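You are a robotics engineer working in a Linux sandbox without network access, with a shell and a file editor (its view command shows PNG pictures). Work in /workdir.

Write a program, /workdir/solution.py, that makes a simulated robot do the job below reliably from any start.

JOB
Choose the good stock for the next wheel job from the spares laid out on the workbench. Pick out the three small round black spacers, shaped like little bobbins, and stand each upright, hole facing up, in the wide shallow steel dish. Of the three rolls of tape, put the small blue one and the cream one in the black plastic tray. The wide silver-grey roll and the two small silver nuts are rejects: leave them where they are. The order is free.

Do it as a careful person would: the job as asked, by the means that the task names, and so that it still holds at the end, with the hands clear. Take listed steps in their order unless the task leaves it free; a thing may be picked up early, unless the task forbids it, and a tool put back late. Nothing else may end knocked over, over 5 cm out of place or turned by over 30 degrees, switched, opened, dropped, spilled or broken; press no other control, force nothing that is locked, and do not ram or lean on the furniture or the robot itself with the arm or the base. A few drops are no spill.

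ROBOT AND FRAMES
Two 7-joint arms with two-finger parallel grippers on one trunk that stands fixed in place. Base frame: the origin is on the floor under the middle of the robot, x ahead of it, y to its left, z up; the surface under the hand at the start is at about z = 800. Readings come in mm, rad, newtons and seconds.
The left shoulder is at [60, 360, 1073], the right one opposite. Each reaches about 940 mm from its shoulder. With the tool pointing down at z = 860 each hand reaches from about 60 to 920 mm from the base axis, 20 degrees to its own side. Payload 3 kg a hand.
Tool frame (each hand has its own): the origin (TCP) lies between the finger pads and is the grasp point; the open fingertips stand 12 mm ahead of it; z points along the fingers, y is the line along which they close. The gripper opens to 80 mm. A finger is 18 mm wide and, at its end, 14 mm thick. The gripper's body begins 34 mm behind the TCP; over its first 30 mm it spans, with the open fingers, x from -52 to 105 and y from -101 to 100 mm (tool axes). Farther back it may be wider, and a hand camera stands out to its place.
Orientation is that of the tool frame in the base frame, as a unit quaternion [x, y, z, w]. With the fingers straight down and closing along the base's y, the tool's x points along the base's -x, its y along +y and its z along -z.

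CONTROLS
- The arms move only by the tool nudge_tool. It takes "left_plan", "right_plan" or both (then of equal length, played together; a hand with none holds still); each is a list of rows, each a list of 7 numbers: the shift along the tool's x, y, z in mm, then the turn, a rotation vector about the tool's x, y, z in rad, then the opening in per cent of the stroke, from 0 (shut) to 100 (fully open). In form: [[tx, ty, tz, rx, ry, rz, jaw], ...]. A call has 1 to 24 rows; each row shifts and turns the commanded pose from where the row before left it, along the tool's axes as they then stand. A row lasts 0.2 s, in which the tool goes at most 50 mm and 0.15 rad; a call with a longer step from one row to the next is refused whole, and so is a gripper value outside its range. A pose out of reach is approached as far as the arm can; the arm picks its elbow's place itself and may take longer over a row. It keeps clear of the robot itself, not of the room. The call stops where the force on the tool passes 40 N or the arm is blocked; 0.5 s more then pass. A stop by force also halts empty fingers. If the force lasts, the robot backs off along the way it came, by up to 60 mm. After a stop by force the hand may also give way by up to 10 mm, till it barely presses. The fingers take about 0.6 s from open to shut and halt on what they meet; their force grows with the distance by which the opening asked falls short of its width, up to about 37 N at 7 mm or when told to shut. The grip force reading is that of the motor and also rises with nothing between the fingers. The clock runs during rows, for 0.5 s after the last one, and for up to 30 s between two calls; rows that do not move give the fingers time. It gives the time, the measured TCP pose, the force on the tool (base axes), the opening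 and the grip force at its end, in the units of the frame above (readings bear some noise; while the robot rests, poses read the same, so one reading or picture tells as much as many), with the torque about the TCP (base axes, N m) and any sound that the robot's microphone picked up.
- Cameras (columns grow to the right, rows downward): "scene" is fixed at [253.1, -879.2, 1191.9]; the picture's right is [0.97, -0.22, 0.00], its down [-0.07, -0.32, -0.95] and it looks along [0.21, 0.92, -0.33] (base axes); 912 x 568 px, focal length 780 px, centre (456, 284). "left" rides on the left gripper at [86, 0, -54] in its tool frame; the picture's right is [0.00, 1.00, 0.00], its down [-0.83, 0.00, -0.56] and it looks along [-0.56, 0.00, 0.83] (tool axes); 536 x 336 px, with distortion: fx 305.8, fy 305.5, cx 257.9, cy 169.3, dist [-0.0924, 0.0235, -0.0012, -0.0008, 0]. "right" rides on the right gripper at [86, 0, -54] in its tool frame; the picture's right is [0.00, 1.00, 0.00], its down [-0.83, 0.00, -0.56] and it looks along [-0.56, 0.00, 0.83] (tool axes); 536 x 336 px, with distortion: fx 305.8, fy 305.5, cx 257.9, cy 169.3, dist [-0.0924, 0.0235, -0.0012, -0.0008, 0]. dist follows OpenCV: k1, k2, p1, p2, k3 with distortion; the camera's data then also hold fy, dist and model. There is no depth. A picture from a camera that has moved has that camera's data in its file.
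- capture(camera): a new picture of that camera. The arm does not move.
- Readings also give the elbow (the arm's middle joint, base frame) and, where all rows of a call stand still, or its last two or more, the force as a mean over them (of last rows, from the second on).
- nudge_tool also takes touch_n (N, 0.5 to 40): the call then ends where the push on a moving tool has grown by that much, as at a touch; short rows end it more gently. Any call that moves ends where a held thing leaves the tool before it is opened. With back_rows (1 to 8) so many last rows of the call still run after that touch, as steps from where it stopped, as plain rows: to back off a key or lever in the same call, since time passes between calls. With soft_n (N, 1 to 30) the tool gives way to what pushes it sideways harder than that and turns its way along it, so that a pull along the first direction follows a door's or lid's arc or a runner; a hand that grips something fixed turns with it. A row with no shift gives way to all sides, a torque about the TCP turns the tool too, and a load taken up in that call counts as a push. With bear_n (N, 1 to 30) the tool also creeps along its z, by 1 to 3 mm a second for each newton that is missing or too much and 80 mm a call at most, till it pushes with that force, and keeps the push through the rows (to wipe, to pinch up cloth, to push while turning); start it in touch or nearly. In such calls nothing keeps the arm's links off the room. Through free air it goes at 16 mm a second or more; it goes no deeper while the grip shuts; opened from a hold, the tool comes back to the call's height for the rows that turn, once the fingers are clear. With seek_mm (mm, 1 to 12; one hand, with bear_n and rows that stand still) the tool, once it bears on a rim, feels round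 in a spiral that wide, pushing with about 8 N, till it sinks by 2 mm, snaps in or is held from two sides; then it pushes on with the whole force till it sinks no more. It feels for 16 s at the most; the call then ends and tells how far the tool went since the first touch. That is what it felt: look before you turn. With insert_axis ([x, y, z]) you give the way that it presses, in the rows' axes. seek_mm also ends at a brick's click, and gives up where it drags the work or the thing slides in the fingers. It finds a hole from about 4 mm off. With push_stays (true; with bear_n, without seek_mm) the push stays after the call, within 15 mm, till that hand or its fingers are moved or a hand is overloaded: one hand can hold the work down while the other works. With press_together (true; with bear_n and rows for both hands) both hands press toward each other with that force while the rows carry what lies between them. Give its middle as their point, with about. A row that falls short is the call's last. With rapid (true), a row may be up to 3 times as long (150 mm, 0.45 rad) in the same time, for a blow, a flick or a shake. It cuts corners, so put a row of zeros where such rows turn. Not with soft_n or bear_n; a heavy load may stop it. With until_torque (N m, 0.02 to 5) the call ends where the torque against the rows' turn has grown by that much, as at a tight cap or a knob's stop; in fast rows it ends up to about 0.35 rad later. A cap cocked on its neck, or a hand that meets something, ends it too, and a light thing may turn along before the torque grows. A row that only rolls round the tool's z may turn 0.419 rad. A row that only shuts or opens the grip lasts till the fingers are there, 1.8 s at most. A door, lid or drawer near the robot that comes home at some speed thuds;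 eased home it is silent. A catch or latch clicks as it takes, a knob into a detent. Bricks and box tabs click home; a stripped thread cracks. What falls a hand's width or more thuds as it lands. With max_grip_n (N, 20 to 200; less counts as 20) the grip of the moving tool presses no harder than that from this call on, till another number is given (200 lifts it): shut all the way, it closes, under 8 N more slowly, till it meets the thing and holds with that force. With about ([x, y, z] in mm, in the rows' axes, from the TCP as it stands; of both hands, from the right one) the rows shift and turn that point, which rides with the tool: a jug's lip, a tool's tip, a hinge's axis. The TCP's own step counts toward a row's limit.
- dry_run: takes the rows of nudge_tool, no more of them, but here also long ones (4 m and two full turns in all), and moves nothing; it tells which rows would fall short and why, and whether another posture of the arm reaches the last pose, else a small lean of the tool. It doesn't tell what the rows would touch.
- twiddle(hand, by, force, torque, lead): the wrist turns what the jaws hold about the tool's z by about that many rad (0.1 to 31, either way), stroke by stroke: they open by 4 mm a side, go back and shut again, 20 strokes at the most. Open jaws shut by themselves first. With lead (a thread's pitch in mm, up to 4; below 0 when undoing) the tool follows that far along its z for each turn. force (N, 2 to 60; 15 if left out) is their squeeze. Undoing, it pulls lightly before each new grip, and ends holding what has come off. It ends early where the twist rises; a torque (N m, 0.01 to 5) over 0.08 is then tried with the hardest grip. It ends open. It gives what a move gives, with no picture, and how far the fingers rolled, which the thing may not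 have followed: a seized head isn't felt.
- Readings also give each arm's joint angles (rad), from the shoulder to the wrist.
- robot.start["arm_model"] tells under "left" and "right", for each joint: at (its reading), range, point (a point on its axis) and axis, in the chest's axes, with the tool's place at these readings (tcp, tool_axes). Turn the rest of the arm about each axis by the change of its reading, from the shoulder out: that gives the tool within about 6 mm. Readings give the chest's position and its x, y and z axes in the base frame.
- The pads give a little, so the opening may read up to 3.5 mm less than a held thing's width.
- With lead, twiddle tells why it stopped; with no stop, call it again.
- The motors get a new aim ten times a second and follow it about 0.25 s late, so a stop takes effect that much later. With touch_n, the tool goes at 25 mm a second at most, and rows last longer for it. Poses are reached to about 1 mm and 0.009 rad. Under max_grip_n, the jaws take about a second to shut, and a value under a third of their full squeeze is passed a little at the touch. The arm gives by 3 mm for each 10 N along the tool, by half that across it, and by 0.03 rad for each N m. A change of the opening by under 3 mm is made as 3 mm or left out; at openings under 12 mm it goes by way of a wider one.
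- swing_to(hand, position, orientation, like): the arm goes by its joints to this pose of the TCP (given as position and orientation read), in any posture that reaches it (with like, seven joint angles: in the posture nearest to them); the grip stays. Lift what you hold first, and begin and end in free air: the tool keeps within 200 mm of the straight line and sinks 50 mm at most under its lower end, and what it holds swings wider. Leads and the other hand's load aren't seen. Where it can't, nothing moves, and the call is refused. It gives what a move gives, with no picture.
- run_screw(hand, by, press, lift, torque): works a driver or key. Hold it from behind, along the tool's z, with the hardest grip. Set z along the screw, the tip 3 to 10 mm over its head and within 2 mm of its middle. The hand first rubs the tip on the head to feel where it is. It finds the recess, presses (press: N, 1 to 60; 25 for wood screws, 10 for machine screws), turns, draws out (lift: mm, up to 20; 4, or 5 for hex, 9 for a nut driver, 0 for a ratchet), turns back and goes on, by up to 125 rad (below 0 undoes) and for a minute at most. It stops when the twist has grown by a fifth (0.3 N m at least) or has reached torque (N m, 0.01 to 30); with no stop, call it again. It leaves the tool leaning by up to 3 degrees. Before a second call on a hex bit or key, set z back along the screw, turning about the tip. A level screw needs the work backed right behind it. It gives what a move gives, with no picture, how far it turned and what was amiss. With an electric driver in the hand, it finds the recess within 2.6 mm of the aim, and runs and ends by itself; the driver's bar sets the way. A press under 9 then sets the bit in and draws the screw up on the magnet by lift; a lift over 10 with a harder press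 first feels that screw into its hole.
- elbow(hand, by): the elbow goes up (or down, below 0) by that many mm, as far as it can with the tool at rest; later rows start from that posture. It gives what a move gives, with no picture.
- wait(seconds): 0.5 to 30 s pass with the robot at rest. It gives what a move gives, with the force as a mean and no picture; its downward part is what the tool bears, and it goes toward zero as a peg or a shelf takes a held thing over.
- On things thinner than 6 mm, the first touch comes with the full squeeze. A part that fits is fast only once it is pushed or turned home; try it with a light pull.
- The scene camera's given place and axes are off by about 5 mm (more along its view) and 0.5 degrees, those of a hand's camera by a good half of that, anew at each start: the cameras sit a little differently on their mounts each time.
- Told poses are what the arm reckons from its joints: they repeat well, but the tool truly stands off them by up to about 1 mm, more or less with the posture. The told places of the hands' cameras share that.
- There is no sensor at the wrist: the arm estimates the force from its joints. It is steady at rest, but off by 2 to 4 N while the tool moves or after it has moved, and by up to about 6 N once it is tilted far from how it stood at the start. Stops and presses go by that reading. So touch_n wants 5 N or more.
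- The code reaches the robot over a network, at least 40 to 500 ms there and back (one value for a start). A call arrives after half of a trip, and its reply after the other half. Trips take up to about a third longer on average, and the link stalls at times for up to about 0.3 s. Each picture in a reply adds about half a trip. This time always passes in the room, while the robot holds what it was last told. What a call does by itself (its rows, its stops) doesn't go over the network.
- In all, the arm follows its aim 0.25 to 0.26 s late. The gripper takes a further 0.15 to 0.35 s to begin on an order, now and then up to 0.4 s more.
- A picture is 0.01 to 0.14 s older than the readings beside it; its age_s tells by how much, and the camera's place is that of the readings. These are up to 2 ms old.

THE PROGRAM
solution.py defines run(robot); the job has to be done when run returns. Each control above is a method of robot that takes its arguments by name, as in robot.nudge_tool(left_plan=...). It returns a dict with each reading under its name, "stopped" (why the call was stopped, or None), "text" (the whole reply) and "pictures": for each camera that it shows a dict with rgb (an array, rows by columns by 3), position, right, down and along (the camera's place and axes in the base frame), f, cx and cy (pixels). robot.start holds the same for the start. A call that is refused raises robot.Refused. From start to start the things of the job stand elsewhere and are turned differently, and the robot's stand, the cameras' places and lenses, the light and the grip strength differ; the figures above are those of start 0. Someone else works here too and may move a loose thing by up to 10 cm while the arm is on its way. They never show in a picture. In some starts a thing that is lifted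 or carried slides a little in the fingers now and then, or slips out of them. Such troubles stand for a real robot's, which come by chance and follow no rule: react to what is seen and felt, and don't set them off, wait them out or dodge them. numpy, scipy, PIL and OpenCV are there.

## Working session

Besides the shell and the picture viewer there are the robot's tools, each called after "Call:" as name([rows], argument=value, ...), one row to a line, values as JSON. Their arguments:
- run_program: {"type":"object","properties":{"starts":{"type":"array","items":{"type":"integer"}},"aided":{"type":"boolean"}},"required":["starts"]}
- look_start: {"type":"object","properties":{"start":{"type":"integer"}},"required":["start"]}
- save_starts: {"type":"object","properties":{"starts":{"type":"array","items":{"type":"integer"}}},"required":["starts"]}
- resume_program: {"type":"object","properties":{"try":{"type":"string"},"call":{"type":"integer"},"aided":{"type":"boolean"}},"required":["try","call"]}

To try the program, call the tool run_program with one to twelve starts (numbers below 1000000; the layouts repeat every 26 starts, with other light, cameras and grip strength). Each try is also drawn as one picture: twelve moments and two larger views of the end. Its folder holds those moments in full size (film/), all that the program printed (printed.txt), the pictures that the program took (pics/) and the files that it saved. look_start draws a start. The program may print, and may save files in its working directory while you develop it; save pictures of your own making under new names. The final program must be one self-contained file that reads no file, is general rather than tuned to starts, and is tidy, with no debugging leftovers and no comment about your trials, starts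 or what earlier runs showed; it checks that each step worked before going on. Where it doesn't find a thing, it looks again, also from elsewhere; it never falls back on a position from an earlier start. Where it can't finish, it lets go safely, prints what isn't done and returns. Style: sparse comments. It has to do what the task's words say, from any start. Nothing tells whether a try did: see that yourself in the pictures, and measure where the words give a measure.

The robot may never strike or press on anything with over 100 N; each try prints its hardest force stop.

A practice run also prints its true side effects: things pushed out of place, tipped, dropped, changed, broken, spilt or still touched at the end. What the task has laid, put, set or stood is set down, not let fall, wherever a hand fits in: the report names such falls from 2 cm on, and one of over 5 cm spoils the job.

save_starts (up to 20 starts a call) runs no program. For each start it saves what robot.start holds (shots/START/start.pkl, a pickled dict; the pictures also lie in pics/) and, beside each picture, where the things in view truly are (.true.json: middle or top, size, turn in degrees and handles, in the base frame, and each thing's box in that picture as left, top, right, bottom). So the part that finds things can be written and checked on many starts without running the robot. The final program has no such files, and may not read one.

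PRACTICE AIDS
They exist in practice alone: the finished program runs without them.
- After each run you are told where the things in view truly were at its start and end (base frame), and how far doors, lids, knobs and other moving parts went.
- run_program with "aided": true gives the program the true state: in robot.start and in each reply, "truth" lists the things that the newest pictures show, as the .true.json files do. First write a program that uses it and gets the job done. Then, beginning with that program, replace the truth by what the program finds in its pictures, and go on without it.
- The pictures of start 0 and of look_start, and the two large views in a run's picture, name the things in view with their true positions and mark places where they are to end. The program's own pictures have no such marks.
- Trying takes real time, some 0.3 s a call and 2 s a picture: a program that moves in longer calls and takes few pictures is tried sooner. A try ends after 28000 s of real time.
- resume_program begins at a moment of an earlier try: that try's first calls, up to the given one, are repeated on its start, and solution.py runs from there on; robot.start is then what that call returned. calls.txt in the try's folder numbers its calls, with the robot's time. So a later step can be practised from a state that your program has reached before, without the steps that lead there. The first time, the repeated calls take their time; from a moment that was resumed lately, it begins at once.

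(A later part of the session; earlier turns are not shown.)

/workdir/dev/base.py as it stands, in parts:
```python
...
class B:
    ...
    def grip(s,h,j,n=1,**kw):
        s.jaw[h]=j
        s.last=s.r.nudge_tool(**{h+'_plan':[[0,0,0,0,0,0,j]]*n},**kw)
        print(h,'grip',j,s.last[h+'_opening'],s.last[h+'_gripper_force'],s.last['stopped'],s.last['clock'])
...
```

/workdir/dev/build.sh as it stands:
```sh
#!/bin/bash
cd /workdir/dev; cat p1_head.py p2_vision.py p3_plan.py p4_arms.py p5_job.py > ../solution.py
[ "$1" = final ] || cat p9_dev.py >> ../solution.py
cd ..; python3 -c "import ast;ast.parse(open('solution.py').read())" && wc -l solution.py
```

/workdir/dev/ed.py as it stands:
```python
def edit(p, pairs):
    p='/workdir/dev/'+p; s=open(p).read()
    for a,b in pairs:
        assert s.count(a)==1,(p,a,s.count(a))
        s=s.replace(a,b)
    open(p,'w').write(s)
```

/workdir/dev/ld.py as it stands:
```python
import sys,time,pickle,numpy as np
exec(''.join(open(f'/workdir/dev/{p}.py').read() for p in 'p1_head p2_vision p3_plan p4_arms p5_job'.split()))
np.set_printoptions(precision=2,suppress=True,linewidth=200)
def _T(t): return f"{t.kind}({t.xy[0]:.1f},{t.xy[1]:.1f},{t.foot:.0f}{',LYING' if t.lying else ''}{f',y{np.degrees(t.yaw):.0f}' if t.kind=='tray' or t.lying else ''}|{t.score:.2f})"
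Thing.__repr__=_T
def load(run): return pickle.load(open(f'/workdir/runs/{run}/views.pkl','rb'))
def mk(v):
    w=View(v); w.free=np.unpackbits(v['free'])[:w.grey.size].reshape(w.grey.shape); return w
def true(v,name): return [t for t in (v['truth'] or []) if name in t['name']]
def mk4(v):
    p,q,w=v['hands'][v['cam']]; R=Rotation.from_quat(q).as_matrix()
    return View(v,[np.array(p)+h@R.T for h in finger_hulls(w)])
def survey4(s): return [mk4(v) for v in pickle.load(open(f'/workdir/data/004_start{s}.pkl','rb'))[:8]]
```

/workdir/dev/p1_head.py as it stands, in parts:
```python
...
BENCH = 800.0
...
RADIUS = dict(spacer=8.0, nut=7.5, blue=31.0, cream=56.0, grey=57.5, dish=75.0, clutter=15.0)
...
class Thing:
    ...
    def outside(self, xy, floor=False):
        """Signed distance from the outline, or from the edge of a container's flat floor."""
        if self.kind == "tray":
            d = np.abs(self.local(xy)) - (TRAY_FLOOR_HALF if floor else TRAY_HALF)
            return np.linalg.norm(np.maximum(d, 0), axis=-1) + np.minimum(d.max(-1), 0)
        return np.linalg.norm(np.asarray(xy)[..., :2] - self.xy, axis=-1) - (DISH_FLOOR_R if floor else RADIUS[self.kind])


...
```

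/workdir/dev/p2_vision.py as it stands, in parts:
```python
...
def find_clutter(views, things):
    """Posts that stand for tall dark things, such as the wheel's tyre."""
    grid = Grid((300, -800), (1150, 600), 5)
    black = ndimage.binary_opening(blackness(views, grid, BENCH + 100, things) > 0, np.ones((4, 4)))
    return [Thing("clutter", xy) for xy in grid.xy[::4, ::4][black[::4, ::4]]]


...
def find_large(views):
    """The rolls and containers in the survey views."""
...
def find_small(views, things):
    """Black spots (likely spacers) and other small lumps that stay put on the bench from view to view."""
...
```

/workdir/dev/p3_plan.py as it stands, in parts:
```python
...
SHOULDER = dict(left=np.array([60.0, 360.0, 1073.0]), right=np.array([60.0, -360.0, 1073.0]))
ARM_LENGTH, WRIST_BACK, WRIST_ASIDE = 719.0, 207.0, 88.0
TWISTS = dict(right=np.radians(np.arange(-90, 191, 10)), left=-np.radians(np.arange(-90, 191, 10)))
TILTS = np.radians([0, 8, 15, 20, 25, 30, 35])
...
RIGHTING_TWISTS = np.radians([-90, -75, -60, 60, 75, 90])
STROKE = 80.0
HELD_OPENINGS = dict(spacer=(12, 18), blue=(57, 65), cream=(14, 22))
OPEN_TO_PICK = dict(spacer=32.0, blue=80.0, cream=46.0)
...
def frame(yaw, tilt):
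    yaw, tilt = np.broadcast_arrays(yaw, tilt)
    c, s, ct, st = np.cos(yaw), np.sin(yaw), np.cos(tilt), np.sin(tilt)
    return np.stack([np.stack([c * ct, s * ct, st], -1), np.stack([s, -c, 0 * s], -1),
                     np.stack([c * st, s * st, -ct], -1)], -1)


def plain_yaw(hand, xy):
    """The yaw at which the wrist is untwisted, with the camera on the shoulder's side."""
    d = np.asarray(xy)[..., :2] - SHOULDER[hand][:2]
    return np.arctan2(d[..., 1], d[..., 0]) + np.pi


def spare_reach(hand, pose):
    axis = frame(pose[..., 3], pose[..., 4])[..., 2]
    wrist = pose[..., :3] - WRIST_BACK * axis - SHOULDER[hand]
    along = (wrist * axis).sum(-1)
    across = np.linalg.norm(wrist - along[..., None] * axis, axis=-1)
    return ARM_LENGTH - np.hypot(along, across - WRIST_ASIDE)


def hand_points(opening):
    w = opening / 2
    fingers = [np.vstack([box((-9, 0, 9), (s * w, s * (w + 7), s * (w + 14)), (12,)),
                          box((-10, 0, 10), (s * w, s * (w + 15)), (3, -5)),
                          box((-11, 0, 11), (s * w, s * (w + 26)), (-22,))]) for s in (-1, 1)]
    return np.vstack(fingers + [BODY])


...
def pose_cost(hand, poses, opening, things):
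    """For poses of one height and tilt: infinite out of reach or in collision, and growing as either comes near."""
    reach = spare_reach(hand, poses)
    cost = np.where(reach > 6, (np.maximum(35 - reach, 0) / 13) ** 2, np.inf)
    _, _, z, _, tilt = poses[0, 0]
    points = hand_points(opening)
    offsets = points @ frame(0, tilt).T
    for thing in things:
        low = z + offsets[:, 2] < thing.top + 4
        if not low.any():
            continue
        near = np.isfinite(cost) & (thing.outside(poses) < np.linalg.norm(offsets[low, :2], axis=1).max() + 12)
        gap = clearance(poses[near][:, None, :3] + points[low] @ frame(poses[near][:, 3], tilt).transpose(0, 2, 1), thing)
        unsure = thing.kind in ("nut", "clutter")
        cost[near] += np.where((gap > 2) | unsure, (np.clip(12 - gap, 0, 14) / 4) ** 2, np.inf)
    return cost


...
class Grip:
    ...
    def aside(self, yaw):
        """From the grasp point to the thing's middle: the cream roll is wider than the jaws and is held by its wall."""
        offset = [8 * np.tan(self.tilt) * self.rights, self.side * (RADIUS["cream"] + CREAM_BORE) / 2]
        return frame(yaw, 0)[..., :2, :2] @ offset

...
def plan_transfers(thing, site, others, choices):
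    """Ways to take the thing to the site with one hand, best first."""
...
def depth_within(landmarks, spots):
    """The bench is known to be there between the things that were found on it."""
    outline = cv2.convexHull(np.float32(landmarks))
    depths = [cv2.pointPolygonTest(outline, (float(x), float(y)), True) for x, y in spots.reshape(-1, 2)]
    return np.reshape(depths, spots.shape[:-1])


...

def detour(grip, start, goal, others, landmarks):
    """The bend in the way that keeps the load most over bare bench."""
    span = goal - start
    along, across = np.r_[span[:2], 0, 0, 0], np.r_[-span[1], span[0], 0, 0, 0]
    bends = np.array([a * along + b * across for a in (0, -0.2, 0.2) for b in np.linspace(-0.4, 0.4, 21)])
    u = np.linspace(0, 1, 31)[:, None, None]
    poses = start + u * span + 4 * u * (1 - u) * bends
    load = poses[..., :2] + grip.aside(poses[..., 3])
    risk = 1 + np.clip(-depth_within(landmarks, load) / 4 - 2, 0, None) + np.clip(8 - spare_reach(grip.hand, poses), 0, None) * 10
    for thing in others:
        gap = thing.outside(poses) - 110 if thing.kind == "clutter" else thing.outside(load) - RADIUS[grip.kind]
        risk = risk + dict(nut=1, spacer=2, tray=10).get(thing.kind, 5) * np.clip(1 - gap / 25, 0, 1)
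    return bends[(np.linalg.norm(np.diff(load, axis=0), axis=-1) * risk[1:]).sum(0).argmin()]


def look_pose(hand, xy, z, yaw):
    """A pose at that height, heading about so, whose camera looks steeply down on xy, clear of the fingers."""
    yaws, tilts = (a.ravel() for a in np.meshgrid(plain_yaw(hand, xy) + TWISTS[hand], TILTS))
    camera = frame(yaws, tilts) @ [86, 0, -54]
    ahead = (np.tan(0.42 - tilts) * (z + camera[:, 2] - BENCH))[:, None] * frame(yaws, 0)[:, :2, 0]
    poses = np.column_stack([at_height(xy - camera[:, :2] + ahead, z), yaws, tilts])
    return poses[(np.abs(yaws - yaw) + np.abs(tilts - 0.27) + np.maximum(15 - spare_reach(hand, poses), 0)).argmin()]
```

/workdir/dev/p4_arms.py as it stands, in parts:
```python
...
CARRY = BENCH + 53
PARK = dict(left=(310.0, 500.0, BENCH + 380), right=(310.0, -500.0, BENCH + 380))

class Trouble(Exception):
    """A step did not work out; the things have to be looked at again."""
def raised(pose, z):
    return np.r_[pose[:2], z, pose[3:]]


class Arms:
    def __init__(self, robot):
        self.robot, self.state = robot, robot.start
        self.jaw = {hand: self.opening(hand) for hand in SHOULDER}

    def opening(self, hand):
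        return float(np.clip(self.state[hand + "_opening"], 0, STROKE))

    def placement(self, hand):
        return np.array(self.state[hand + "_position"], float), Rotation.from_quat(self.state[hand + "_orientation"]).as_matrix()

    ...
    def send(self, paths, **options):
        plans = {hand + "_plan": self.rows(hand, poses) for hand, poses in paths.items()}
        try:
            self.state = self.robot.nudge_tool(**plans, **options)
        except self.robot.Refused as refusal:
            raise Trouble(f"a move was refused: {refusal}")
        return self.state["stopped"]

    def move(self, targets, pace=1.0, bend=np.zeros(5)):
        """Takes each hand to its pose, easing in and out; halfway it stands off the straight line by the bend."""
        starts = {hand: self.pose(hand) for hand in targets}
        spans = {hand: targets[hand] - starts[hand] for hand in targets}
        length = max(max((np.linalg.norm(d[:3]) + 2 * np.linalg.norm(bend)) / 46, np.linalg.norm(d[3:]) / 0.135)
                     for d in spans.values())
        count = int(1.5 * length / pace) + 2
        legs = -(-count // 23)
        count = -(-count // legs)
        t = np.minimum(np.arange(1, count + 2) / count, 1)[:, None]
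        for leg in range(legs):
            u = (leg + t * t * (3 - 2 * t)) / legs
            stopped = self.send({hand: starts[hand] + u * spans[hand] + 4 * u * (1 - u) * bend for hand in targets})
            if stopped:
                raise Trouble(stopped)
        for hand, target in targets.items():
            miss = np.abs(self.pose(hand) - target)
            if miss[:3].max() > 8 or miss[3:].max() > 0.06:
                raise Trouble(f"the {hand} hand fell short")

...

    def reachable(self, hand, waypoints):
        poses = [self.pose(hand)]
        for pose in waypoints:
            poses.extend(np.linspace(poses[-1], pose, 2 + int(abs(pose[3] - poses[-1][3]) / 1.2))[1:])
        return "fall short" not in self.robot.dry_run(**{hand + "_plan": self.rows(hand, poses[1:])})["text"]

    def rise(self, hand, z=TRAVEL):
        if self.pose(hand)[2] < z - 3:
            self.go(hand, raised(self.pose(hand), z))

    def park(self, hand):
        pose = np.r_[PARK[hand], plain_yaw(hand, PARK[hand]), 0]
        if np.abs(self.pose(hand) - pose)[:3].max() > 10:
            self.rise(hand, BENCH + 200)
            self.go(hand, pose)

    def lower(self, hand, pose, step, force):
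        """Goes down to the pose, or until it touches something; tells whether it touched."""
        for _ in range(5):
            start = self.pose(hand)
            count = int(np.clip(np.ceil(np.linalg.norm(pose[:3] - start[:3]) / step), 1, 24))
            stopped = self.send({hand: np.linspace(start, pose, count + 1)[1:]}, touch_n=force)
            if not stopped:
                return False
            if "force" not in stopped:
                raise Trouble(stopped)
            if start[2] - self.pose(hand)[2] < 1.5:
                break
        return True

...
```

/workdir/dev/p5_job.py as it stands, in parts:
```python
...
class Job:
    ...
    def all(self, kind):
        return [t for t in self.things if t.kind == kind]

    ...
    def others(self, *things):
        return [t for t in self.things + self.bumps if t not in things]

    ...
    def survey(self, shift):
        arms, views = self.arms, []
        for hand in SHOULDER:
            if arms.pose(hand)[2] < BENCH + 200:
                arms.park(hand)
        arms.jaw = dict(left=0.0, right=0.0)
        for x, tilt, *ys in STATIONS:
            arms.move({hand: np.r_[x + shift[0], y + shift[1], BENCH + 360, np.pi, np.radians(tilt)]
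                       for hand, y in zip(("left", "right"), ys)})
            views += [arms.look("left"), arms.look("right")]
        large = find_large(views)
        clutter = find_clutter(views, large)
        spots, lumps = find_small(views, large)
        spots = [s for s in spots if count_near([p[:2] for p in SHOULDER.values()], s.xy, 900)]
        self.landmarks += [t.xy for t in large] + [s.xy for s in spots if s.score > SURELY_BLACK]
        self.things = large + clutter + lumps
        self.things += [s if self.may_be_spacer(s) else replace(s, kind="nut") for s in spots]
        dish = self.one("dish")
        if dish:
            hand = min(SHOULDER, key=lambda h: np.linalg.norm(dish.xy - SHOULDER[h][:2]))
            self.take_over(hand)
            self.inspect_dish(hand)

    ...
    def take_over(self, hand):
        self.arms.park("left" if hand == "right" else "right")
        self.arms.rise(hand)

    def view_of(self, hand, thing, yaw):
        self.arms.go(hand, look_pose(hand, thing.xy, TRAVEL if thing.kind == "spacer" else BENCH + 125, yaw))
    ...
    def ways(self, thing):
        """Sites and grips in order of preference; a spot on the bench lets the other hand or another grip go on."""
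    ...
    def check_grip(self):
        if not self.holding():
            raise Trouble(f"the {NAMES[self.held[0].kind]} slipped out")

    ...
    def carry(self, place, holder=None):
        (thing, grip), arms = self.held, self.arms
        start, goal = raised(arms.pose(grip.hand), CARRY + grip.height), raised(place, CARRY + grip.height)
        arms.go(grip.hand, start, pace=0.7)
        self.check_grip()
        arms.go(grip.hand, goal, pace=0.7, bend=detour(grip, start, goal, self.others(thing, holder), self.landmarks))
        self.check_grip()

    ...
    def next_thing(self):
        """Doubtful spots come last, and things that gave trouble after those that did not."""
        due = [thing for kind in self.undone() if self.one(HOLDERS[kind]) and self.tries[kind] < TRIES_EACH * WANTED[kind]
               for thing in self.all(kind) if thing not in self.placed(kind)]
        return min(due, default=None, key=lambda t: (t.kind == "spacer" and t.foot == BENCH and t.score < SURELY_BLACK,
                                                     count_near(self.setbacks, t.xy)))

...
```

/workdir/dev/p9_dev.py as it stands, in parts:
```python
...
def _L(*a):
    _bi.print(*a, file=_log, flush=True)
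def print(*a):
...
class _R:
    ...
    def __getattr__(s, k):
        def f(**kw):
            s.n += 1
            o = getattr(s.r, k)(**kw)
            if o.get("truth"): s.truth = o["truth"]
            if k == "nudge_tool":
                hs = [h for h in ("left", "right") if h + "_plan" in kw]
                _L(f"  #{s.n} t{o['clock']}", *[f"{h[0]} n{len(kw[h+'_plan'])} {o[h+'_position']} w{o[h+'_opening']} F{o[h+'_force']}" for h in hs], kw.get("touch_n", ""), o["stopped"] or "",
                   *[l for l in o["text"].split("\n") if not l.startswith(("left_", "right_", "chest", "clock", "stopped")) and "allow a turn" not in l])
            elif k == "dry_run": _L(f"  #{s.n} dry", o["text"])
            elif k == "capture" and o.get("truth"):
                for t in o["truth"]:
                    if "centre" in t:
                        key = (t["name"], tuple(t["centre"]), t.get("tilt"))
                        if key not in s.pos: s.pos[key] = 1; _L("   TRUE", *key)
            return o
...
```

```bash
cd /workdir; cat > /tmp/t.py <<'EOF'
exec(open('/workdir/dev/ld.py').read())
for run in ['005_start0','006_start0','006_start1','007_start0','007_start1']:
    try: V=load(run)
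    except Exception as e: print(run,e); continue
    seen=set()
    for v in V:
        for t in true(v,'hub spacer'):
            k=(tuple(t['centre']),t.get('tilt'))
            if k not in seen and t.get('tilt',0)>20: seen.add(k); print(run,v['n'],t)
EOF
python3 /tmp/t.py; grep -n "left the tool" runs/00[567]*/log.txt | cut -c1-220; grep -h PLAN runs/006_start*/log.txt runs/007_start0/log.txt | cut -c1-200; cat runs/008_start1/log.txt | head -50
```

```text
005_start0 [Errno 2] No such file or directory: '/workdir/runs/005_start0/views.pkl'
006_start0 241 {'name': 'hub spacer', 'centre': [457.0, -174.0, 807.0], 'size': [16.0, 16.0, 10.0], 'yaw': -102.0, 'tilt': 90, 'foot_top_z': [797.0, 818.0]}
007_start1 62 {'name': 'hub spacer', 'centre': [834.0, -240.0, 807.0], 'size': [16.0, 16.0, 10.0], 'yaw': -111.0, 'tilt': 90, 'foot_top_z': [797.0, 818.0]}
007_start1 154 {'name': 'hub spacer', 'centre': [655.0, 20.0, 805.0], 'size': [16.0, 16.0, 10.0], 'yaw': 162.0, 'tilt': 180, 'foot_top_z': [800.0, 810.0]}
007_start1 174 {'name': 'hub spacer', 'centre': [649.0, 24.0, 805.0], 'size': [16.0, 16.0, 10.0], 'yaw': 161.0, 'tilt': 180, 'foot_top_z': [800.0, 810.0]}
007_start1 192 {'name': 'hub spacer', 'centre': [648.0, 24.0, 805.0], 'size': [16.0, 16.0, 10.0], 'yaw': 159.0, 'tilt': 180, 'foot_top_z': [800.0, 810.0]}
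007_start1 211 {'name': 'hub spacer', 'centre': [651.0, 25.0, 805.0], 'size': [16.0, 16.0, 10.0], 'yaw': 150.0, 'tilt': 180, 'foot_top_z': [800.0, 810.0]}
007_start1 338 {'name': 'hub spacer', 'centre': [925.0, -312.0, 855.0], 'size': [16.0, 16.0, 10.0], 'yaw': 117.0, 'tilt': 180, 'foot_top_z': [850.0, 860.0]}
007_start1 345 {'name': 'hub spacer', 'centre': [925.0, -312.0, 819.0], 'size': [16.0, 16.0, 10.0], 'yaw': 116.0, 'tilt': 180, 'foot_top_z': [814.0, 824.0]}
runs/006_start0/log.txt:226:  #237 t490.3 r n16 [513.6, -278.6, 872.0] w0.0 F[-0.4, -1.0, 2.1]  stopped in row 12 (right hand): the held thing left the tool; the commanded pose is now the measured one
runs/006_start0/log.txt:227:PRINT Looking again: stopped in row 12 (right hand): the held thing left the tool; the commanded pose is now the measured one
runs/007_start0/log.txt:31:  #26 t54.4 r n4 [527.1, -319.1, 839.6] w0.0 F[-0.3, -1.3, 3.5] 6 stopped in row 4 (right hand): the held thing left the tool; the commanded pose is now the measured one
runs/007_start0/log.txt:32:PRINT Looking again: stopped in row 4 (right hand): the held thing left the tool; the commanded pose is now the measured one
runs/007_start1/log.txt:30:  #25 t55.0 r n17 [666.0, -12.1, 868.8] w0.0 F[0.1, 0.7, -1.7]  stopped in row 5 (right hand): the held thing left the tool; the commanded pose is now the measured one
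runs/007_start1/log.txt:31:PRINT Looking again: stopped in row 5 (right hand): the held thing left the tool; the commanded pose is now the measured one
runs/007_start1/log.txt:57:  #56 t136.1 r n19 [847.9, -267.8, 867.4] w0.0 F[0.0, 0.0, -3.6]  stopped in row 13 (right hand): the held thing left the tool; the commanded pose is now the measured one
runs/007_start1/log.txt:58:PRINT Looking again: stopped in row 13 (right hand): the held thing left the tool; the commanded pose is now the measured one
runs/007_start1/log.txt:82:  #85 t209.1 r n19 [679.1, -143.3, 869.6] w0.0 F[-0.9, -0.6, -2.5]  stopped in row 16 (right hand): the held thing left the tool; the commanded pose is now the measured one
runs/007_start1/log.txt:83:PRINT Looking again: stopped in row 16 (right hand): the held thing left the tool; the commanded pose is now the measured one
PLAN spacer(398.8,-108.3,800|1.10) Grip(hand='right', kind='spacer', tilt=np.float64(0.13962634015954636), side=0, rise=0) c1.1 [ 3.9882e+02 -1.0830e+02  8.1494e+02  5.0000e+00  1.4000e-01] [ 5.2732e+
PLAN spacer(387.0,-176.1,800|1.10) Grip(hand='right', kind='spacer', tilt=np.float64(0.13962634015954636), side=0, rise=0) c1.5 [ 3.8698e+02 -1.7606e+02  8.1494e+02  4.8800e+00  1.4000e-01] [ 5.2688e+
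PLAN spacer(450.5,-221.2,800|1.10) Grip(hand='right', kind='spacer', tilt=np.float64(0.13962634015954636), side=0, rise=0) c1.5 [ 4.5048e+02 -2.2116e+02  8.1494e+02  3.4800e+00  1.4000e-01] [ 5.2748e+
PLAN spacer(525.3,-171.4,800|1.10) Grip(hand='right', kind='spacer', tilt=np.float64(0.6108652381980153), side=0, rise=0) c8.6 [ 5.2527e+02 -1.7141e+02  8.1679e+02  4.0500e+00  6.1000e-01] [ 4.9122e+0
PLAN spacer(540.8,-33.5,800|1.10) Grip(hand='right', kind='spacer', tilt=np.float64(0.6108652381980153), side=0, rise=0) c8.5 [ 5.4078e+02 -3.3470e+01  8.1679e+02  3.9100e+00  6.1000e-01] [ 4.9372e+02
PLAN spacer(422.6,-173.7,800|1.10) Grip(hand='right', kind='spacer', tilt=np.float64(0.6108652381980153), side=0, rise=0) c11.6 [ 4.2263e+02 -1.7370e+02  8.1679e+02  4.1400e+00  6.1000e-01] [ 4.9143e+
PLAN spacer(498.8,-174.5,800|1.10) Grip(hand='right', kind='spacer', tilt=np.float64(0.13962634015954636), side=0, rise=0) c1.2 [ 4.9879e+02 -1.7447e+02  8.1494e+02  4.7600e+00  1.4000e-01] [ 5.2747e+
PLAN spacer(339.3,230.6,800|1.10) Grip(hand='right', kind='spacer', tilt=np.float64(0.5235987755982988), side=0, rise=0) c10.5 [3.3928e+02 2.3062e+02 8.1669e+02 4.2700e+00 5.2000e-01] [ 5.2771e+02 -3.
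PLAN spacer(455.9,-171.1,800|1.10) Grip(hand='right', kind='spacer', tilt=np.float64(0.0), side=0, rise=0) c0.4 [ 455.94 -171.07  813.8     4.28    0.  ] [ 527.33 -319.12  827.8     3.93    0.  ] dish
PLAN spacer(455.7,-177.3,800,LYING,y170|1.10) Grip(hand='right', kind='spacer', tilt=np.float64(0.0), side=0, rise=0) c0.4 [ 455.7  -177.29  813.8     4.27    0.  ] [ 527.33 -319.12  827.8     3.93   
PLAN spacer(627.9,46.9,800|1.10) Grip(hand='right', kind='spacer', tilt=np.float64(0.4363323129985824), side=0, rise=0) c5.2 [6.2790e+02 4.6910e+01 8.1648e+02 4.4600e+00 4.4000e-01] [ 9.0440e+02 -3.29
PLAN spacer(398.9,-108.3,800|1.10) right tilt0 side0 rise0 rightsFalse c0.4 [ 398.86 -108.31  813.8     4.48    0.  ] [ 527.15 -318.95  827.8     3.93    0.  ] dish(515.2,-342.9,800|0.64)
PLAN spacer(541.4,-33.0,800|1.10) right tilt0 side0 rise0 rightsFalse c0.6 [541.44 -33.02 813.8    3.74   0.  ] [ 490.88 -342.98  827.8     3.18    0.  ] dish(514.9,-343.0,800|0.65)
PLAN spacer(339.1,230.6,800|1.10) right tilt0 side0 rise0 rightsFalse c0.8 [339.12 230.57 813.8    3.05   0.  ] [ 527.28 -366.93  827.8     1.91    0.  ] dish(515.3,-342.9,800|0.65)
PLAN blue(555.6,57.6,800|0.86) left tilt0 side0 rise0 rightsFalse c0.0 [555.65  57.58 815.5    2.59   0.  ] [812.88 203.1  819.5    2.94   0.  ] tray(806.3,245.7,800,y167|0.86)
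PLAN cream(428.3,290.1,800|0.76) left tilt0 side1 rise0 rightsFalse c0.2 [391.87 260.37 817.     2.26   0.  ] [803.57 270.68 821.     2.37   0.  ] tray(806.3,245.7,800,y167|0.86)
start [ 602.9  -224.2  1033.5     3.14    0.  ] [0.154, 0.075, 0.094, 2.077, -0.009, 0.991, 0.251] [163.0, -335.9, 1382.0]
  [ 429.9  -100.   1160.2     3.14    0.44] [0.279, -0.099, 0.22, 1.916, 0.23, 1.707, 0.482] [102.1, -329.1, 1394.9]
  [ 431.1  -400.3  1160.8     3.15    0.44] [0.037, -0.293, -0.105, 2.108, -0.061, 1.761, -0.063] [48.1, -369.1, 1399.0]
  [ 640.6  -400.2  1160.      3.14    0.15] [0.033, 0.161, -0.106, 1.609, 0.002, 1.517, -0.073] [192.1, -364.1, 1371.9]
  [ 640.8   -99.8  1160.6     3.14    0.14] [0.323, 0.342, 0.101, 1.356, 0.023, 1.569, 0.419] [231.0, -293.9, 1343.0]
dish
  [ 723.7  -160.6  1082.8     3.91    0.26] [0.251, 0.691, 0.127, 0.997, -0.185, 1.696, -0.407] [313.1, -283.9, 1265.0]
  [ 806.4  -219.7  1003.4     4.67    0.4 ] [0.23, 0.923, 0.113, 0.838, -0.463, 1.531, -1.171] [351.0, -282.1, 1197.9]
  [ 889.2  -279.5   924.9     5.45    0.52] [0.094, 1.0, 0.134, 0.993, -0.681, 0.962, -1.81] [368.0, -319.9, 1175.1]
look
  [ 833.3  -223.5   917.7     5.73    0.47] [0.052, 0.78, 0.215, 1.417, -0.73, 0.719, -1.904] [337.9, -327.9, 1240.9]
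  [ 776.6  -166.5   911.1     6.02    0.41] [0.007, 0.668, 0.318, 1.653, -0.74, 0.59, -2.082] [317.2, -332.2, 1272.0]
  [ 721.1  -110.3   903.8     6.3     0.36] [-0.038, 0.609, 0.435, 1.812, -0.731, 0.511, -2.276] [303.1, -333.9, 1288.9]
  [664.7  -53.8  897.     6.58   0.31] [-0.065, 0.585, 0.555, 1.911, -0.717, 0.497, -2.475] [295.1, -332.1, 1298.0]
  [608.1    2.7  890.     6.87   0.26] [-0.077, 0.599, 0.677, 1.962, -0.7, 0.527, -2.681] [294.9, -326.1, 1298.1]
pick
  [643.3   25.5  855.5    6.87   0.35] [0.037, 0.737, 0.559, 1.826, -0.824, 0.419, -2.597] [322.0, -306.9, 1260.2]
carry
  [730.1  -93.6  860.7    6.68   0.35] [-0.131, 0.77, 0.541, 1.742, -0.75, 0.452, -2.691] [334.1, -353.1, 1250.2]
  [ 814.1  -213.    863.6     6.5     0.35] [-0.244, 0.883, 0.524, 1.518, -0.665, 0.546, -2.793] [351.0, -390.0, 1217.7]
  [ 899.7  -331.5   870.5     6.32    0.35] [-0.253, 1.108, 0.483, 1.047, -0.583, 0.742, -2.902] [375.1, -402.1, 1148.0]
dish
  [ 899.4  -332.8   925.3     6.31    0.26] [-0.218, 1.094, 0.508, 0.888, -0.525, 0.995, -2.958] [374.8, -388.9, 1154.2]
look
  [ 794.   -237.3   890.3     6.27    0.26] [-0.239, 0.771, 0.494, 1.574, -0.599, 0.677, -2.599] [334.0, -387.0, 1249.0]
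near
  [ 723.3  -159.8   890.      5.86    0.26] [-0.026, 0.618, 0.382, 1.765, -0.632, 0.686, -1.979] [306.1, -336.1, 1285.8]
  [653.5  -82.2  890.4    5.45   0.26] [0.18, 0.55, 0.335, 1.826, -0.6, 0.813, -1.421] [283.1, -292.0, 1301.9]
  [583.    -4.3  889.6    5.05   0.26] [0.356, 0.545, 0.332, 1.805, -0.51, 0.965, -0.932] [266.9, -255.0, 1303.0]
  [513.2   72.6  889.9    4.64   0.26] [0.517, 0.583, 0.333, 1.721, -0.393, 1.101, -0.459] [253.7, -218.1, 1293.9]
  [443.1  151.1  890.3    4.24   0.26] [0.66, 0.654, 0.34, 1.593, -0.253, 1.199, -0.01] [244.0, -182.2, 1276.1]
carry
  [534.3   54.2  887.     4.65   0.28] [0.496, 0.599, 0.316, 1.7, -0.408, 1.115, -0.506] [260.8, -222.0, 1290.0]
  [624.9  -42.5  881.4    5.07   0.3 ] [0.323, 0.592, 0.29, 1.744, -0.552, 0.974, -1.005] [282.0, -261.0, 1291.0]
  [ 717.4  -138.6   878.6     5.49    0.32] [0.131, 0.646, 0.278, 1.702, -0.663, 0.789, -1.531] [309.0, -305.1, 1278.0]
  [ 808.7  -235.4   874.      5.9     0.33] [-0.093, 0.801, 0.342, 1.511, -0.679, 0.661, -2.145] [341.9, -359.3, 1236.9]
  [ 900.3  -332.1   870.      6.32    0.35] [-0.26, 1.119, 0.501, 1.037, -0.602, 0.752, -2.894] [374.9, -403.0, 1145.9]
park
  [ 899.9  -331.8  1000.1     6.32    0.35] [-0.269, 0.962, 0.557, 0.988, -0.539, 0.96, -2.948] [359.8, -397.9, 1196.0]
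  [ 752.6  -373.2  1044.9     5.4     0.26] [-0.33, 0.41, 0.412, 1.658, -0.44, 0.986, -1.997] [255.2, -391.9, 1332.9]
  [ 604.9  -416.7  1090.1     4.48    0.18] [-0.375, 0.003, 0.325, 2.012, -0.188, 1.164, -1.309] [144.0, -365.0, 1389.0]
  [ 457.9  -457.7  1134.4     3.55    0.09] [-0.513, -0.436, 0.255, 2.327, 0.054, 1.306, -0.712] [17.2, -312.0, 1392.9]
  [ 309.7  -500.1  1179.9     2.63    0.  ] [-0.75, -0.895, 0.161, 2.536, 0.127, 1.496, -0.152] [-74.1, -217.0, 1334.0]
near
  [ 345.3  -450.6  1107.5     3.6     0.08] [-0.447, -0.801, 0.147, 2.662, 0.042, 1.333, -0.819] [-88.0, -275.1, 1351.0]
  [ 379.4  -400.   1035.1     4.57    0.18] [-0.18, -0.681, 0.138, 2.793, -0.099, 1.047, -1.452] [-70.9, -324.9, 1370.0]
  [ 415.2  -350.1   962.1     5.53    0.27] [0.019, -0.497, 0.049, 2.936, -0.326, 0.539, -2.053] [-19.1, -356.9, 1389.9]
  [ 450.5  -300.    890.3     6.51    0.34] [0.464, -0.113, -0.417, 2.932, -0.354, -0.03, -2.967] [109.9, -372.1, 1394.8]
far
  [ 562.6  -308.5   890.6     6.46    0.35] [0.586, 0.154, -0.396, 2.569, 0.56, 0.099, -3.66] [181.1, -317.9, 1374.1]
```

```bash
cd /workdir; cat > /tmp/e2.py <<'EOF'
exec(open('/workdir/dev/ed.py').read())
s=open('/workdir/dev/p3_plan.py').read()
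old_reach=s[s.index('def spare_reach('):s.index('def hand_points(')]
new_reach='''def wrist_distance(hand, pose):
    axis = frame(pose[..., 3], pose[..., 4])[..., 2]
    wrist = pose[..., :3] - WRIST_BACK * axis - SHOULDER[hand]
    along = (wrist * axis).sum(-1)
    across = np.linalg.norm(wrist - along[..., None] * axis, axis=-1)
    return np.hypot(along, across - WRIST_ASIDE)


def spare_reach(hand, pose):
    return UPPER_ARM + FOREARM - wrist_distance(hand, pose)


def wrist_cost(hand, pose):
    """Grows as a tilt away from the shoulder brings the tool in line with the forearm, where the wrist spins."""
    d = np.clip(wrist_distance(hand, pose), 100, UPPER_ARM + FOREARM - 1)
    slope = np.arccos((d * d + FOREARM ** 2 - UPPER_ARM ** 2) / (2 * d * FOREARM))
    slope += FOREARM_KINK + (SHOULDER[hand][2] - pose[..., 2] - WRIST_BACK * np.cos(pose[..., 4])) / d
    outward = -pose[..., 4] * np.cos(pose[..., 3] - plain_yaw(hand, pose))
    return (np.clip(0.45 - (np.pi / 2 - slope - outward), 0, np.maximum(outward, 0)) / 0.1) ** 2


'''
old_det=s[s.index('def detour('):s.index('def look_pose(')]
new_det='''def detour(grip, start, goal, others, landmarks):
    """A way from pose to pose, bent to keep the load most over bare bench."""
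    span = goal - start
    along, across = np.r_[span[:2], 0, 0, 0], np.r_[-span[1], span[0], 0, 0, 0]
    bends = np.array([a * along + b * across for a in (0, -0.2, 0.2) for b in np.linspace(-0.4, 0.4, 21)])
    u = np.linspace(0, 1, 61)[:, None, None]
    poses = start + u * span + 4 * u * (1 - u) * bends
    load = poses[..., :2] + grip.aside(poses[..., 3])
    risk = 1 + np.clip(-depth_within(landmarks, load) / 4 - 2, 0, None) + wrist_cost(grip.hand, poses) / 4
    risk += 10 * np.clip(8 - spare_reach(grip.hand, poses), 0, None)
    for thing in others:
        gap = thing.outside(poses) - 110 if thing.kind == "clutter" else thing.outside(load) - RADIUS[grip.kind]
        risk += dict(nut=1, spacer=2, tray=10).get(thing.kind, 5) * np.clip(1 - gap / 25, 0, 1)
    return poses[:, (np.linalg.norm(np.diff(load, axis=0), axis=-1) * risk[1:]).sum(0).argmin()]


def skimming(grip, path, things):
    """The path let down to just over the bench wherever nothing is near, so that a spacer cannot fall far."""
    points = hand_points(2 * RADIUS["spacer"]) @ frame(path[:, 3], path[:, 4]).transpose(0, 2, 1)
    least = np.full(len(path), BENCH + SKIM + grip.height)
    for thing in things:
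        near = thing.outside(path[:, None, :2] + points[..., :2]) < (12 if thing.kind == "nut" else 30)
        least = np.maximum(least, np.where(near, thing.top + SKIM - points[..., 2], 0).max(1))
    run = np.r_[0, np.cumsum(np.linalg.norm(np.diff(path, axis=0) * [1, 1, 0, 100, 100], axis=1))]
    ramps = np.minimum(least, path[:, 2]) - 0.7 * np.abs(run[:, None] - run)
    return np.column_stack([path[:, :2], ramps.max(1), path[:, 3:]])


'''
edit('p3_plan.py',[(old_reach,new_reach),(old_det,new_det),
 ('ARM_LENGTH, WRIST_BACK, WRIST_ASIDE = 719.0, 207.0, 88.0','UPPER_ARM, FOREARM, FOREARM_KINK, WRIST_BACK, WRIST_ASIDE = 326.0, 393.0, 0.21, 207.0, 88.0'),
 ('TWISTS = dict(right=np.radians(np.arange(-90, 191, 10)), left=-np.radians(np.arange(-90, 191, 10)))','TWISTS = dict(right=np.radians(np.arange(-90, 181, 10)), left=-np.radians(np.arange(-90, 181, 10)))'),
 ('STROKE = 80.0\n','STROKE, SKIM = 80.0, 12.0\n'),
 ('    cost = np.where(reach > 6, (np.maximum(35 - reach, 0) / 13) ** 2, np.inf)\n','    cost = np.where(reach > 6, (np.maximum(35 - reach, 0) / 13) ** 2 + wrist_cost(hand, poses), np.inf)\n'),
 ('    return poses[(np.abs(yaws - yaw) + np.abs(tilts - 0.27) + np.maximum(15 - spare_reach(hand, poses), 0)).argmin()]',
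  '    strain = np.maximum(15 - spare_reach(hand, poses), 0) + 0.3 * wrist_cost(hand, poses)\n    return poses[(np.abs(yaws - yaw) + np.abs(tilts - 0.27) + strain).argmin()]'),
])
s=open('/workdir/dev/p4_arms.py').read()
old_move=s[s.index('    def move('):s.index('    def reachable(')]
new_move='''    def follow(self, paths, pace=1.0):
        """Takes each hand along its path of poses, easing in and out."""
        steps = np.array([np.diff(path, axis=0) for path in paths.values()])
        steps = np.maximum(np.linalg.norm(steps[..., :3], axis=-1) / 46, np.linalg.norm(steps[..., 3:], axis=-1) / 0.135)
        run = np.r_[0, np.cumsum(steps.max(0) + 1e-6)]
        count = int(1.5 * run[-1] / pace) + 2
        legs = -(-count // 23)
        count = -(-count // legs)
        t = np.minimum(np.arange(1, count + 2) / count, 1)
        for leg in range(legs):
            at = run[-1] * (leg + t * t * (3 - 2 * t)) / legs
            poses = {hand: np.column_stack([np.interp(at, run, c) for c in np.transpose(path)]) for hand, path in paths.items()}
            stopped = self.send(poses)
            if stopped:
                raise Trouble(stopped)
            for hand in paths:
                self.check_arrival(hand, poses[hand][-1], 8)

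    def check_arrival(self, hand, pose, slack):
        p, axes = self.placement(hand)
        if np.abs(p - pose[:3]).max() > slack or np.abs(axes - frame(pose[3], pose[4])).max() > 0.06:
            raise Trouble(f"the {hand} hand fell short")

    def move(self, targets, pace=1.0):
        self.follow({hand: [self.pose(hand), pose] for hand, pose in targets.items()}, pace)

    def go(self, hand, pose, pace=1.0):
        self.move({hand: pose}, pace)

'''
edit('p4_arms.py',[(old_move,new_move),
 ('PARK = dict(','ELBOW_UP = [0.0, -0.6, 0.0, 2.4, 0.0, 1.3, 0.0]\nPARK = dict('),
 ('''    def lower(self''','''    def unwind(self, hand):
        """Brings the arm back to its plain posture if it has twisted itself toward the ends of its joints."""
        if np.abs(self.state[hand + "_joint angles"])[[2, 4]].max() < 1.3:
            return
        self.rise(hand, BENCH + 200)
        pose = parked(hand)
        try:
            self.state = self.robot.swing_to(hand=hand, position=list(PARK[hand]), like=ELBOW_UP,
                                             orientation=Rotation.from_matrix(frame(*pose[3:])).as_quat().tolist())
        except self.robot.Refused:
            self.park(hand)

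    def lower(self'''),
 ('''        pose = np.r_[PARK[hand], plain_yaw(hand, PARK[hand]), 0]
        if np.abs(self.pose(hand) - pose)[:3].max() > 10:
            self.rise(hand, BENCH + 200)
            self.go(hand, pose)
''','''        if np.abs(self.placement(hand)[0] - PARK[hand]).max() > 10:
            self.rise(hand, BENCH + 200)
            self.go(hand, parked(hand))
'''),
 ('class Arms:','def parked(hand):\n    return np.r_[PARK[hand], plain_yaw(hand, PARK[hand]), 0]\n\n\nclass Arms:'),
 ('''            if not stopped:
                return False
''','''            if not stopped:
                self.check_arrival(hand, pose, 3.5)
                return False
'''),
])
edit('p5_job.py',[
 ('''        arms.go(grip.hand, start, pace=0.7)
        self.check_grip()
        arms.go(grip.hand, goal, pace=0.7, bend=detour(grip, start, goal, self.others(thing, holder), self.landmarks))
''','''        path = detour(grip, start, goal, self.others(thing, holder), self.landmarks)
        if thing.kind == "spacer" and all(map(self.one, ("blue", "cream", "grey", "dish", "tray"))):
            path = skimming(grip, path, self.others(thing))
        arms.go(grip.hand, path[0], pace=0.7)
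        self.check_grip()
        arms.follow({grip.hand: path}, pace=0.7)
'''),
 ('''        self.arms.rise(hand)

    def view_of''','''        self.arms.unwind(hand)
        self.arms.rise(hand)

    def view_of'''),
 ('''        for hand in SHOULDER:
            if arms.pose(hand)[2] < BENCH + 200:
''','''        for hand in SHOULDER:
            arms.unwind(hand)
            if arms.pose(hand)[2] < BENCH + 200:
'''),
])
edit('p9_dev.py',[(''' F{o[h+'_force']}" for h''',''' F{o[h+'_force']} Q{np.round(o[h+'_joint angles'],1)}" for h'''),
('''            elif k == "dry_run":''','''            elif k == "swing_to": _L(f"  #{s.n} swing stopped", o["stopped"], o[kw["hand"]+"_joint angles"], o[kw["hand"]+"_position"])
            elif k == "dry_run":'''),
('''key = (t["name"], tuple(t["centre"]), t.get("tilt"))''','''key = (t["name"], tuple(t["centre"]), t.get("tilt"))'''),
])
EOF
python3 /tmp/e2.py; cat > /tmp/t.py <<'EOF'
exec(open('/workdir/dev/ld.py').read())
for p,q6 in [([643.3,25.5,855.5,6.87,.35],.42),([900,-332,870,6.32,.35],.74),([450,-300,890,6.51,.34],-.03),([443,151,890,4.24,.26],1.2),([650,25,817,6.69,.61],0),([924,-317,830,6.16,.61],0),([837,-238,817,6.26,.61],0),([400,-300,817,3.14,0],0)]:
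    p=np.array(p); h='right'
    d = np.clip(wrist_distance(h, p), 100, UPPER_ARM + FOREARM - 1)
    slope = np.arccos((d * d + FOREARM ** 2 - UPPER_ARM ** 2) / (2 * d * FOREARM))+FOREARM_KINK + (SHOULDER[h][2] - p[2] - WRIST_BACK * np.cos(p[4])) / d
    print(p,q6,np.pi/2-slope+p[4]*np.cos(p[3]-plain_yaw(h,p)),wrist_cost(h,p),spare_reach(h,p))
EOF
python3 /tmp/t.py; ls dev data
```

```text
[643.3   25.5  855.5    6.87   0.35] 0.42 0.3406935011687408 1.1947910686748093 170.87663870048618
[ 900.   -332.    870.      6.32    0.35] 0.74 0.7303656526064606 0.0 31.08688897075183
[ 450.   -300.    890.      6.51    0.34] -0.03 0.09701558292188944 11.496530704311896 475.6171349793144
[443.   151.   890.     4.24   0.26] 1.2 1.1366778966528304 0.0 111.73800325374907
[650.    25.   817.     6.69   0.61] 0 -0.05795881177799833 25.802215446291584 186.39598506284585
[ 924.   -317.    830.      6.16    0.61] 0 0.3799370763970169 0.49088132637974474 32.2945839677933
[ 837.   -238.    817.      6.26    0.61] 0 0.12292363232893344 10.697895028889869 106.620103618715
[ 400.   -300.    817.      3.14    0.  ] 0 0.20600948513264328 0.0 457.12144281317126
data:
003_start0.pkl
004_start0.pkl
004_start1.pkl
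004_start10.pkl
004_start11.pkl
004_start2.pkl
004_start3.pkl
004_start4.pkl
004_start5.pkl
004_start6.pkl
004_start7.pkl
004_start8.pkl
004_start9.pkl

dev:
base.py
build.sh
crop.py
ed.py
ev.py
ev2.py
ev3.py
evp.py
evs.py
geom.py
ld.py
lg.sh
lib.py
nutsp.py
ortho.py
p1_head.py
p2_vision.py
p3_plan.py
p4_arms.py
p5_job.py
p9_dev.py
scan.py
show.py
x_post.py
```

```bash
cd /workdir; cat > dev/evp.py <<'EOF'
exec(open('/workdir/dev/ld.py').read())
import os
from multiprocessing import Pool
class FakeArms: pass
def things_of(s):
    f=f'/workdir/data/things{s}.pkl'
    views=survey4(s)
    large=find_large(views); clutter=find_clutter(views,large); spots,lumps=find_small(views,large)
    return large,clutter,spots,lumps
def one(s):
    large,clutter,spots,lumps=things_of(s)
    j=Job.__new__(Job); j.bumps=[];j.setbacks=[];j.not_spacers=[];j.tries=dict.fromkeys(WANTED,0);j.held=None
    j.landmarks=[t.xy for t in large]+[x.xy for x in spots if x.score>SURELY_BLACK]
    j.things=large+clutter+lumps+[x if x.score>SURELY_BLACK else replace(x,kind='nut') for x in spots]
    out=[]
    for _ in range(9):
        t=j.next_thing()
        if not t: break
        for site,ch in j.ways(t):
            P=plan_transfers(t,site,j.others(t),ch)
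            if P: break
        if not P: out.append(f'{t.kind} NONE'); break
        p=P[0]; g=p.grip; tw=lambda q:np.degrees(q[3]-plain_yaw(g.hand,q))
        a,b=raised(p.pick,CARRY+g.height),raised(p.place,CARRY+g.height)
        path=detour(g,a,b,j.others(t,site.holder),j.landmarks); extra=''
        if t.kind=='spacer':
            path=skimming(g,path,j.others(t)); d=np.linalg.norm(np.diff(path[:,:2],axis=0),axis=1); h=path[1:,2]-g.height-BENCH
            extra=f' L{d.sum():.0f} hi{d[h>25].sum():.0f}'
        out.append(f"{t.kind[:2]} {g.hand[0]}{np.degrees(g.tilt):.0f} tw{tw(p.pick):.0f}>{tw(p.place):.0f} c{p.cost:.1f} w{wrist_cost(g.hand,path).max():.0f}{extra}{'' if site.holder else ' RELAY'}")
        t.xy=p.place[:2]+g.aside(p.place[3]); t.foot=site.foot
    return f'{s}: '+' | '.join(out)
with Pool(4) as P:
    for r in P.map(one,range(12)): print(r)
EOF
nproc; time python3 dev/evp.py
```

```text
2
0: sp r0 tw40>40 c0.4 w0 L245 hi153 | sp r0 tw0>0 c0.7 w0 L314 hi166 | sp r0 tw-70>-70 c0.8 w0 L629 hi425 | bl l0 tw0>0 c0.0 w0 | cr l8 tw-34>-37 c0.4 w0
1: sp r20 tw100>180 c3.0 w0 L466 hi127 | sp r25 tw120>180 c5.8 w2 L529 hi135 | sp r25 tw100>180 c8.1 w3 L706 hi254 | bl l30 tw-180>-180 c3.5 w2 | cr l0 tw5>4 c0.0 w0
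2: sp r15 tw100>170 c1.9 w0 L361 hi128 | sp r20 tw110>170 c2.5 w1 L667 hi379 | sp r20 tw150>180 c3.7 w0 L328 hi143 | bl l15 tw-150>-150 c1.3 w0 | cr l0 tw6>4 c0.0 w0
3: sp l25 tw-90>-170 c3.4 w1 L953 hi402 | sp r8 tw160>100 c1.8 w0 L677 hi418 | sp r0 tw-10>30 c1.2 w0 L389 hi137 | bl l0 tw0>0 c0.0 w0 | cr l0 tw-24>-27 c0.2 w0
4: sp r20 tw30>150 c2.9 w0 L451 hi137 | sp r30 tw50>120 c7.3 w0 L529 hi170 | sp r15 tw170>170 c2.1 w0 L180 hi144 | bl l0 tw0>0 c0.0 w0 | cr l0 tw9>5 c0.0 w0
5: sp r20 tw180>110 c7.3 w0 L107 hi107 | sp r8 tw30>30 c1.3 w0 L552 hi379 | sp r8 tw140>140 c1.2 w0 L635 hi193 | bl l0 tw-10>-10 c0.1 w0 | cr l0 tw8>4 c0.0 w0
6: sp r20 tw90>180 c2.4 w1 L603 hi429 | sp r25 tw120>180 c3.5 w0 L755 hi239 | sp r25 tw80>180 c5.7 w0 L508 hi350 | bl l8 tw-160>-160 c1.1 w0 | cr l0 tw5>4 c0.0 w0
7: sp r0 tw30>30 c0.3 w0 L542 hi272 | sp r0 tw-40>-40 c0.8 w0 L270 hi219 | sp r15 tw140>10 c2.3 w0 L241 hi190 | bl r20 tw180>180 c2.3 w0 | cr l0 tw6>4 c0.0 w0
8: sp r15 tw20>180 c2.3 w0 L803 hi405 | sp r20 tw10>180 c3.0 w0 L489 hi177 | sp r20 tw120>180 c3.6 w0 L459 hi183 | bl l0 tw0>0 c0.0 w0 | cr l8 tw-14>-17 c0.3 w0
9: sp r8 tw180>180 c1.5 w0 L316 hi155 | sp r20 tw170>170 c2.2 w0 L244 hi146 | sp r25 tw120>140 c2.9 w0 L727 hi264 | bl l0 tw0>0 c0.0 w0 | cr l0 tw-7>-4 c0.0 w0
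10: sp r0 tw-30>-30 c0.3 w0 L188 hi188 | sp r0 tw20>40 c0.4 w0 L330 hi195 | sp r0 tw0>0 c0.4 w0 L548 hi159 | bl l0 tw30>30 c0.2 w0 | cr l0 tw7>4 c0.0 w0
11: sp r15 tw180>180 c2.1 w2 L692 hi229 | sp l25 tw-180>-110 c3.8 w0 L268 hi0 RELAY | sp r25 tw100>180 c3.2 w0 L508 hi260 | sp r25 tw170>180 c4.7 w0 L220 hi143 | bl l0 tw0>0 c0.0 w0 | cr l0 tw7>4 c0.0 w0
real	1m35.643s
user	2m58.125s
sys	0m6.360s
```

```bash
cd /workdir; bash dev/build.sh
```

```text
1089 solution.py
```

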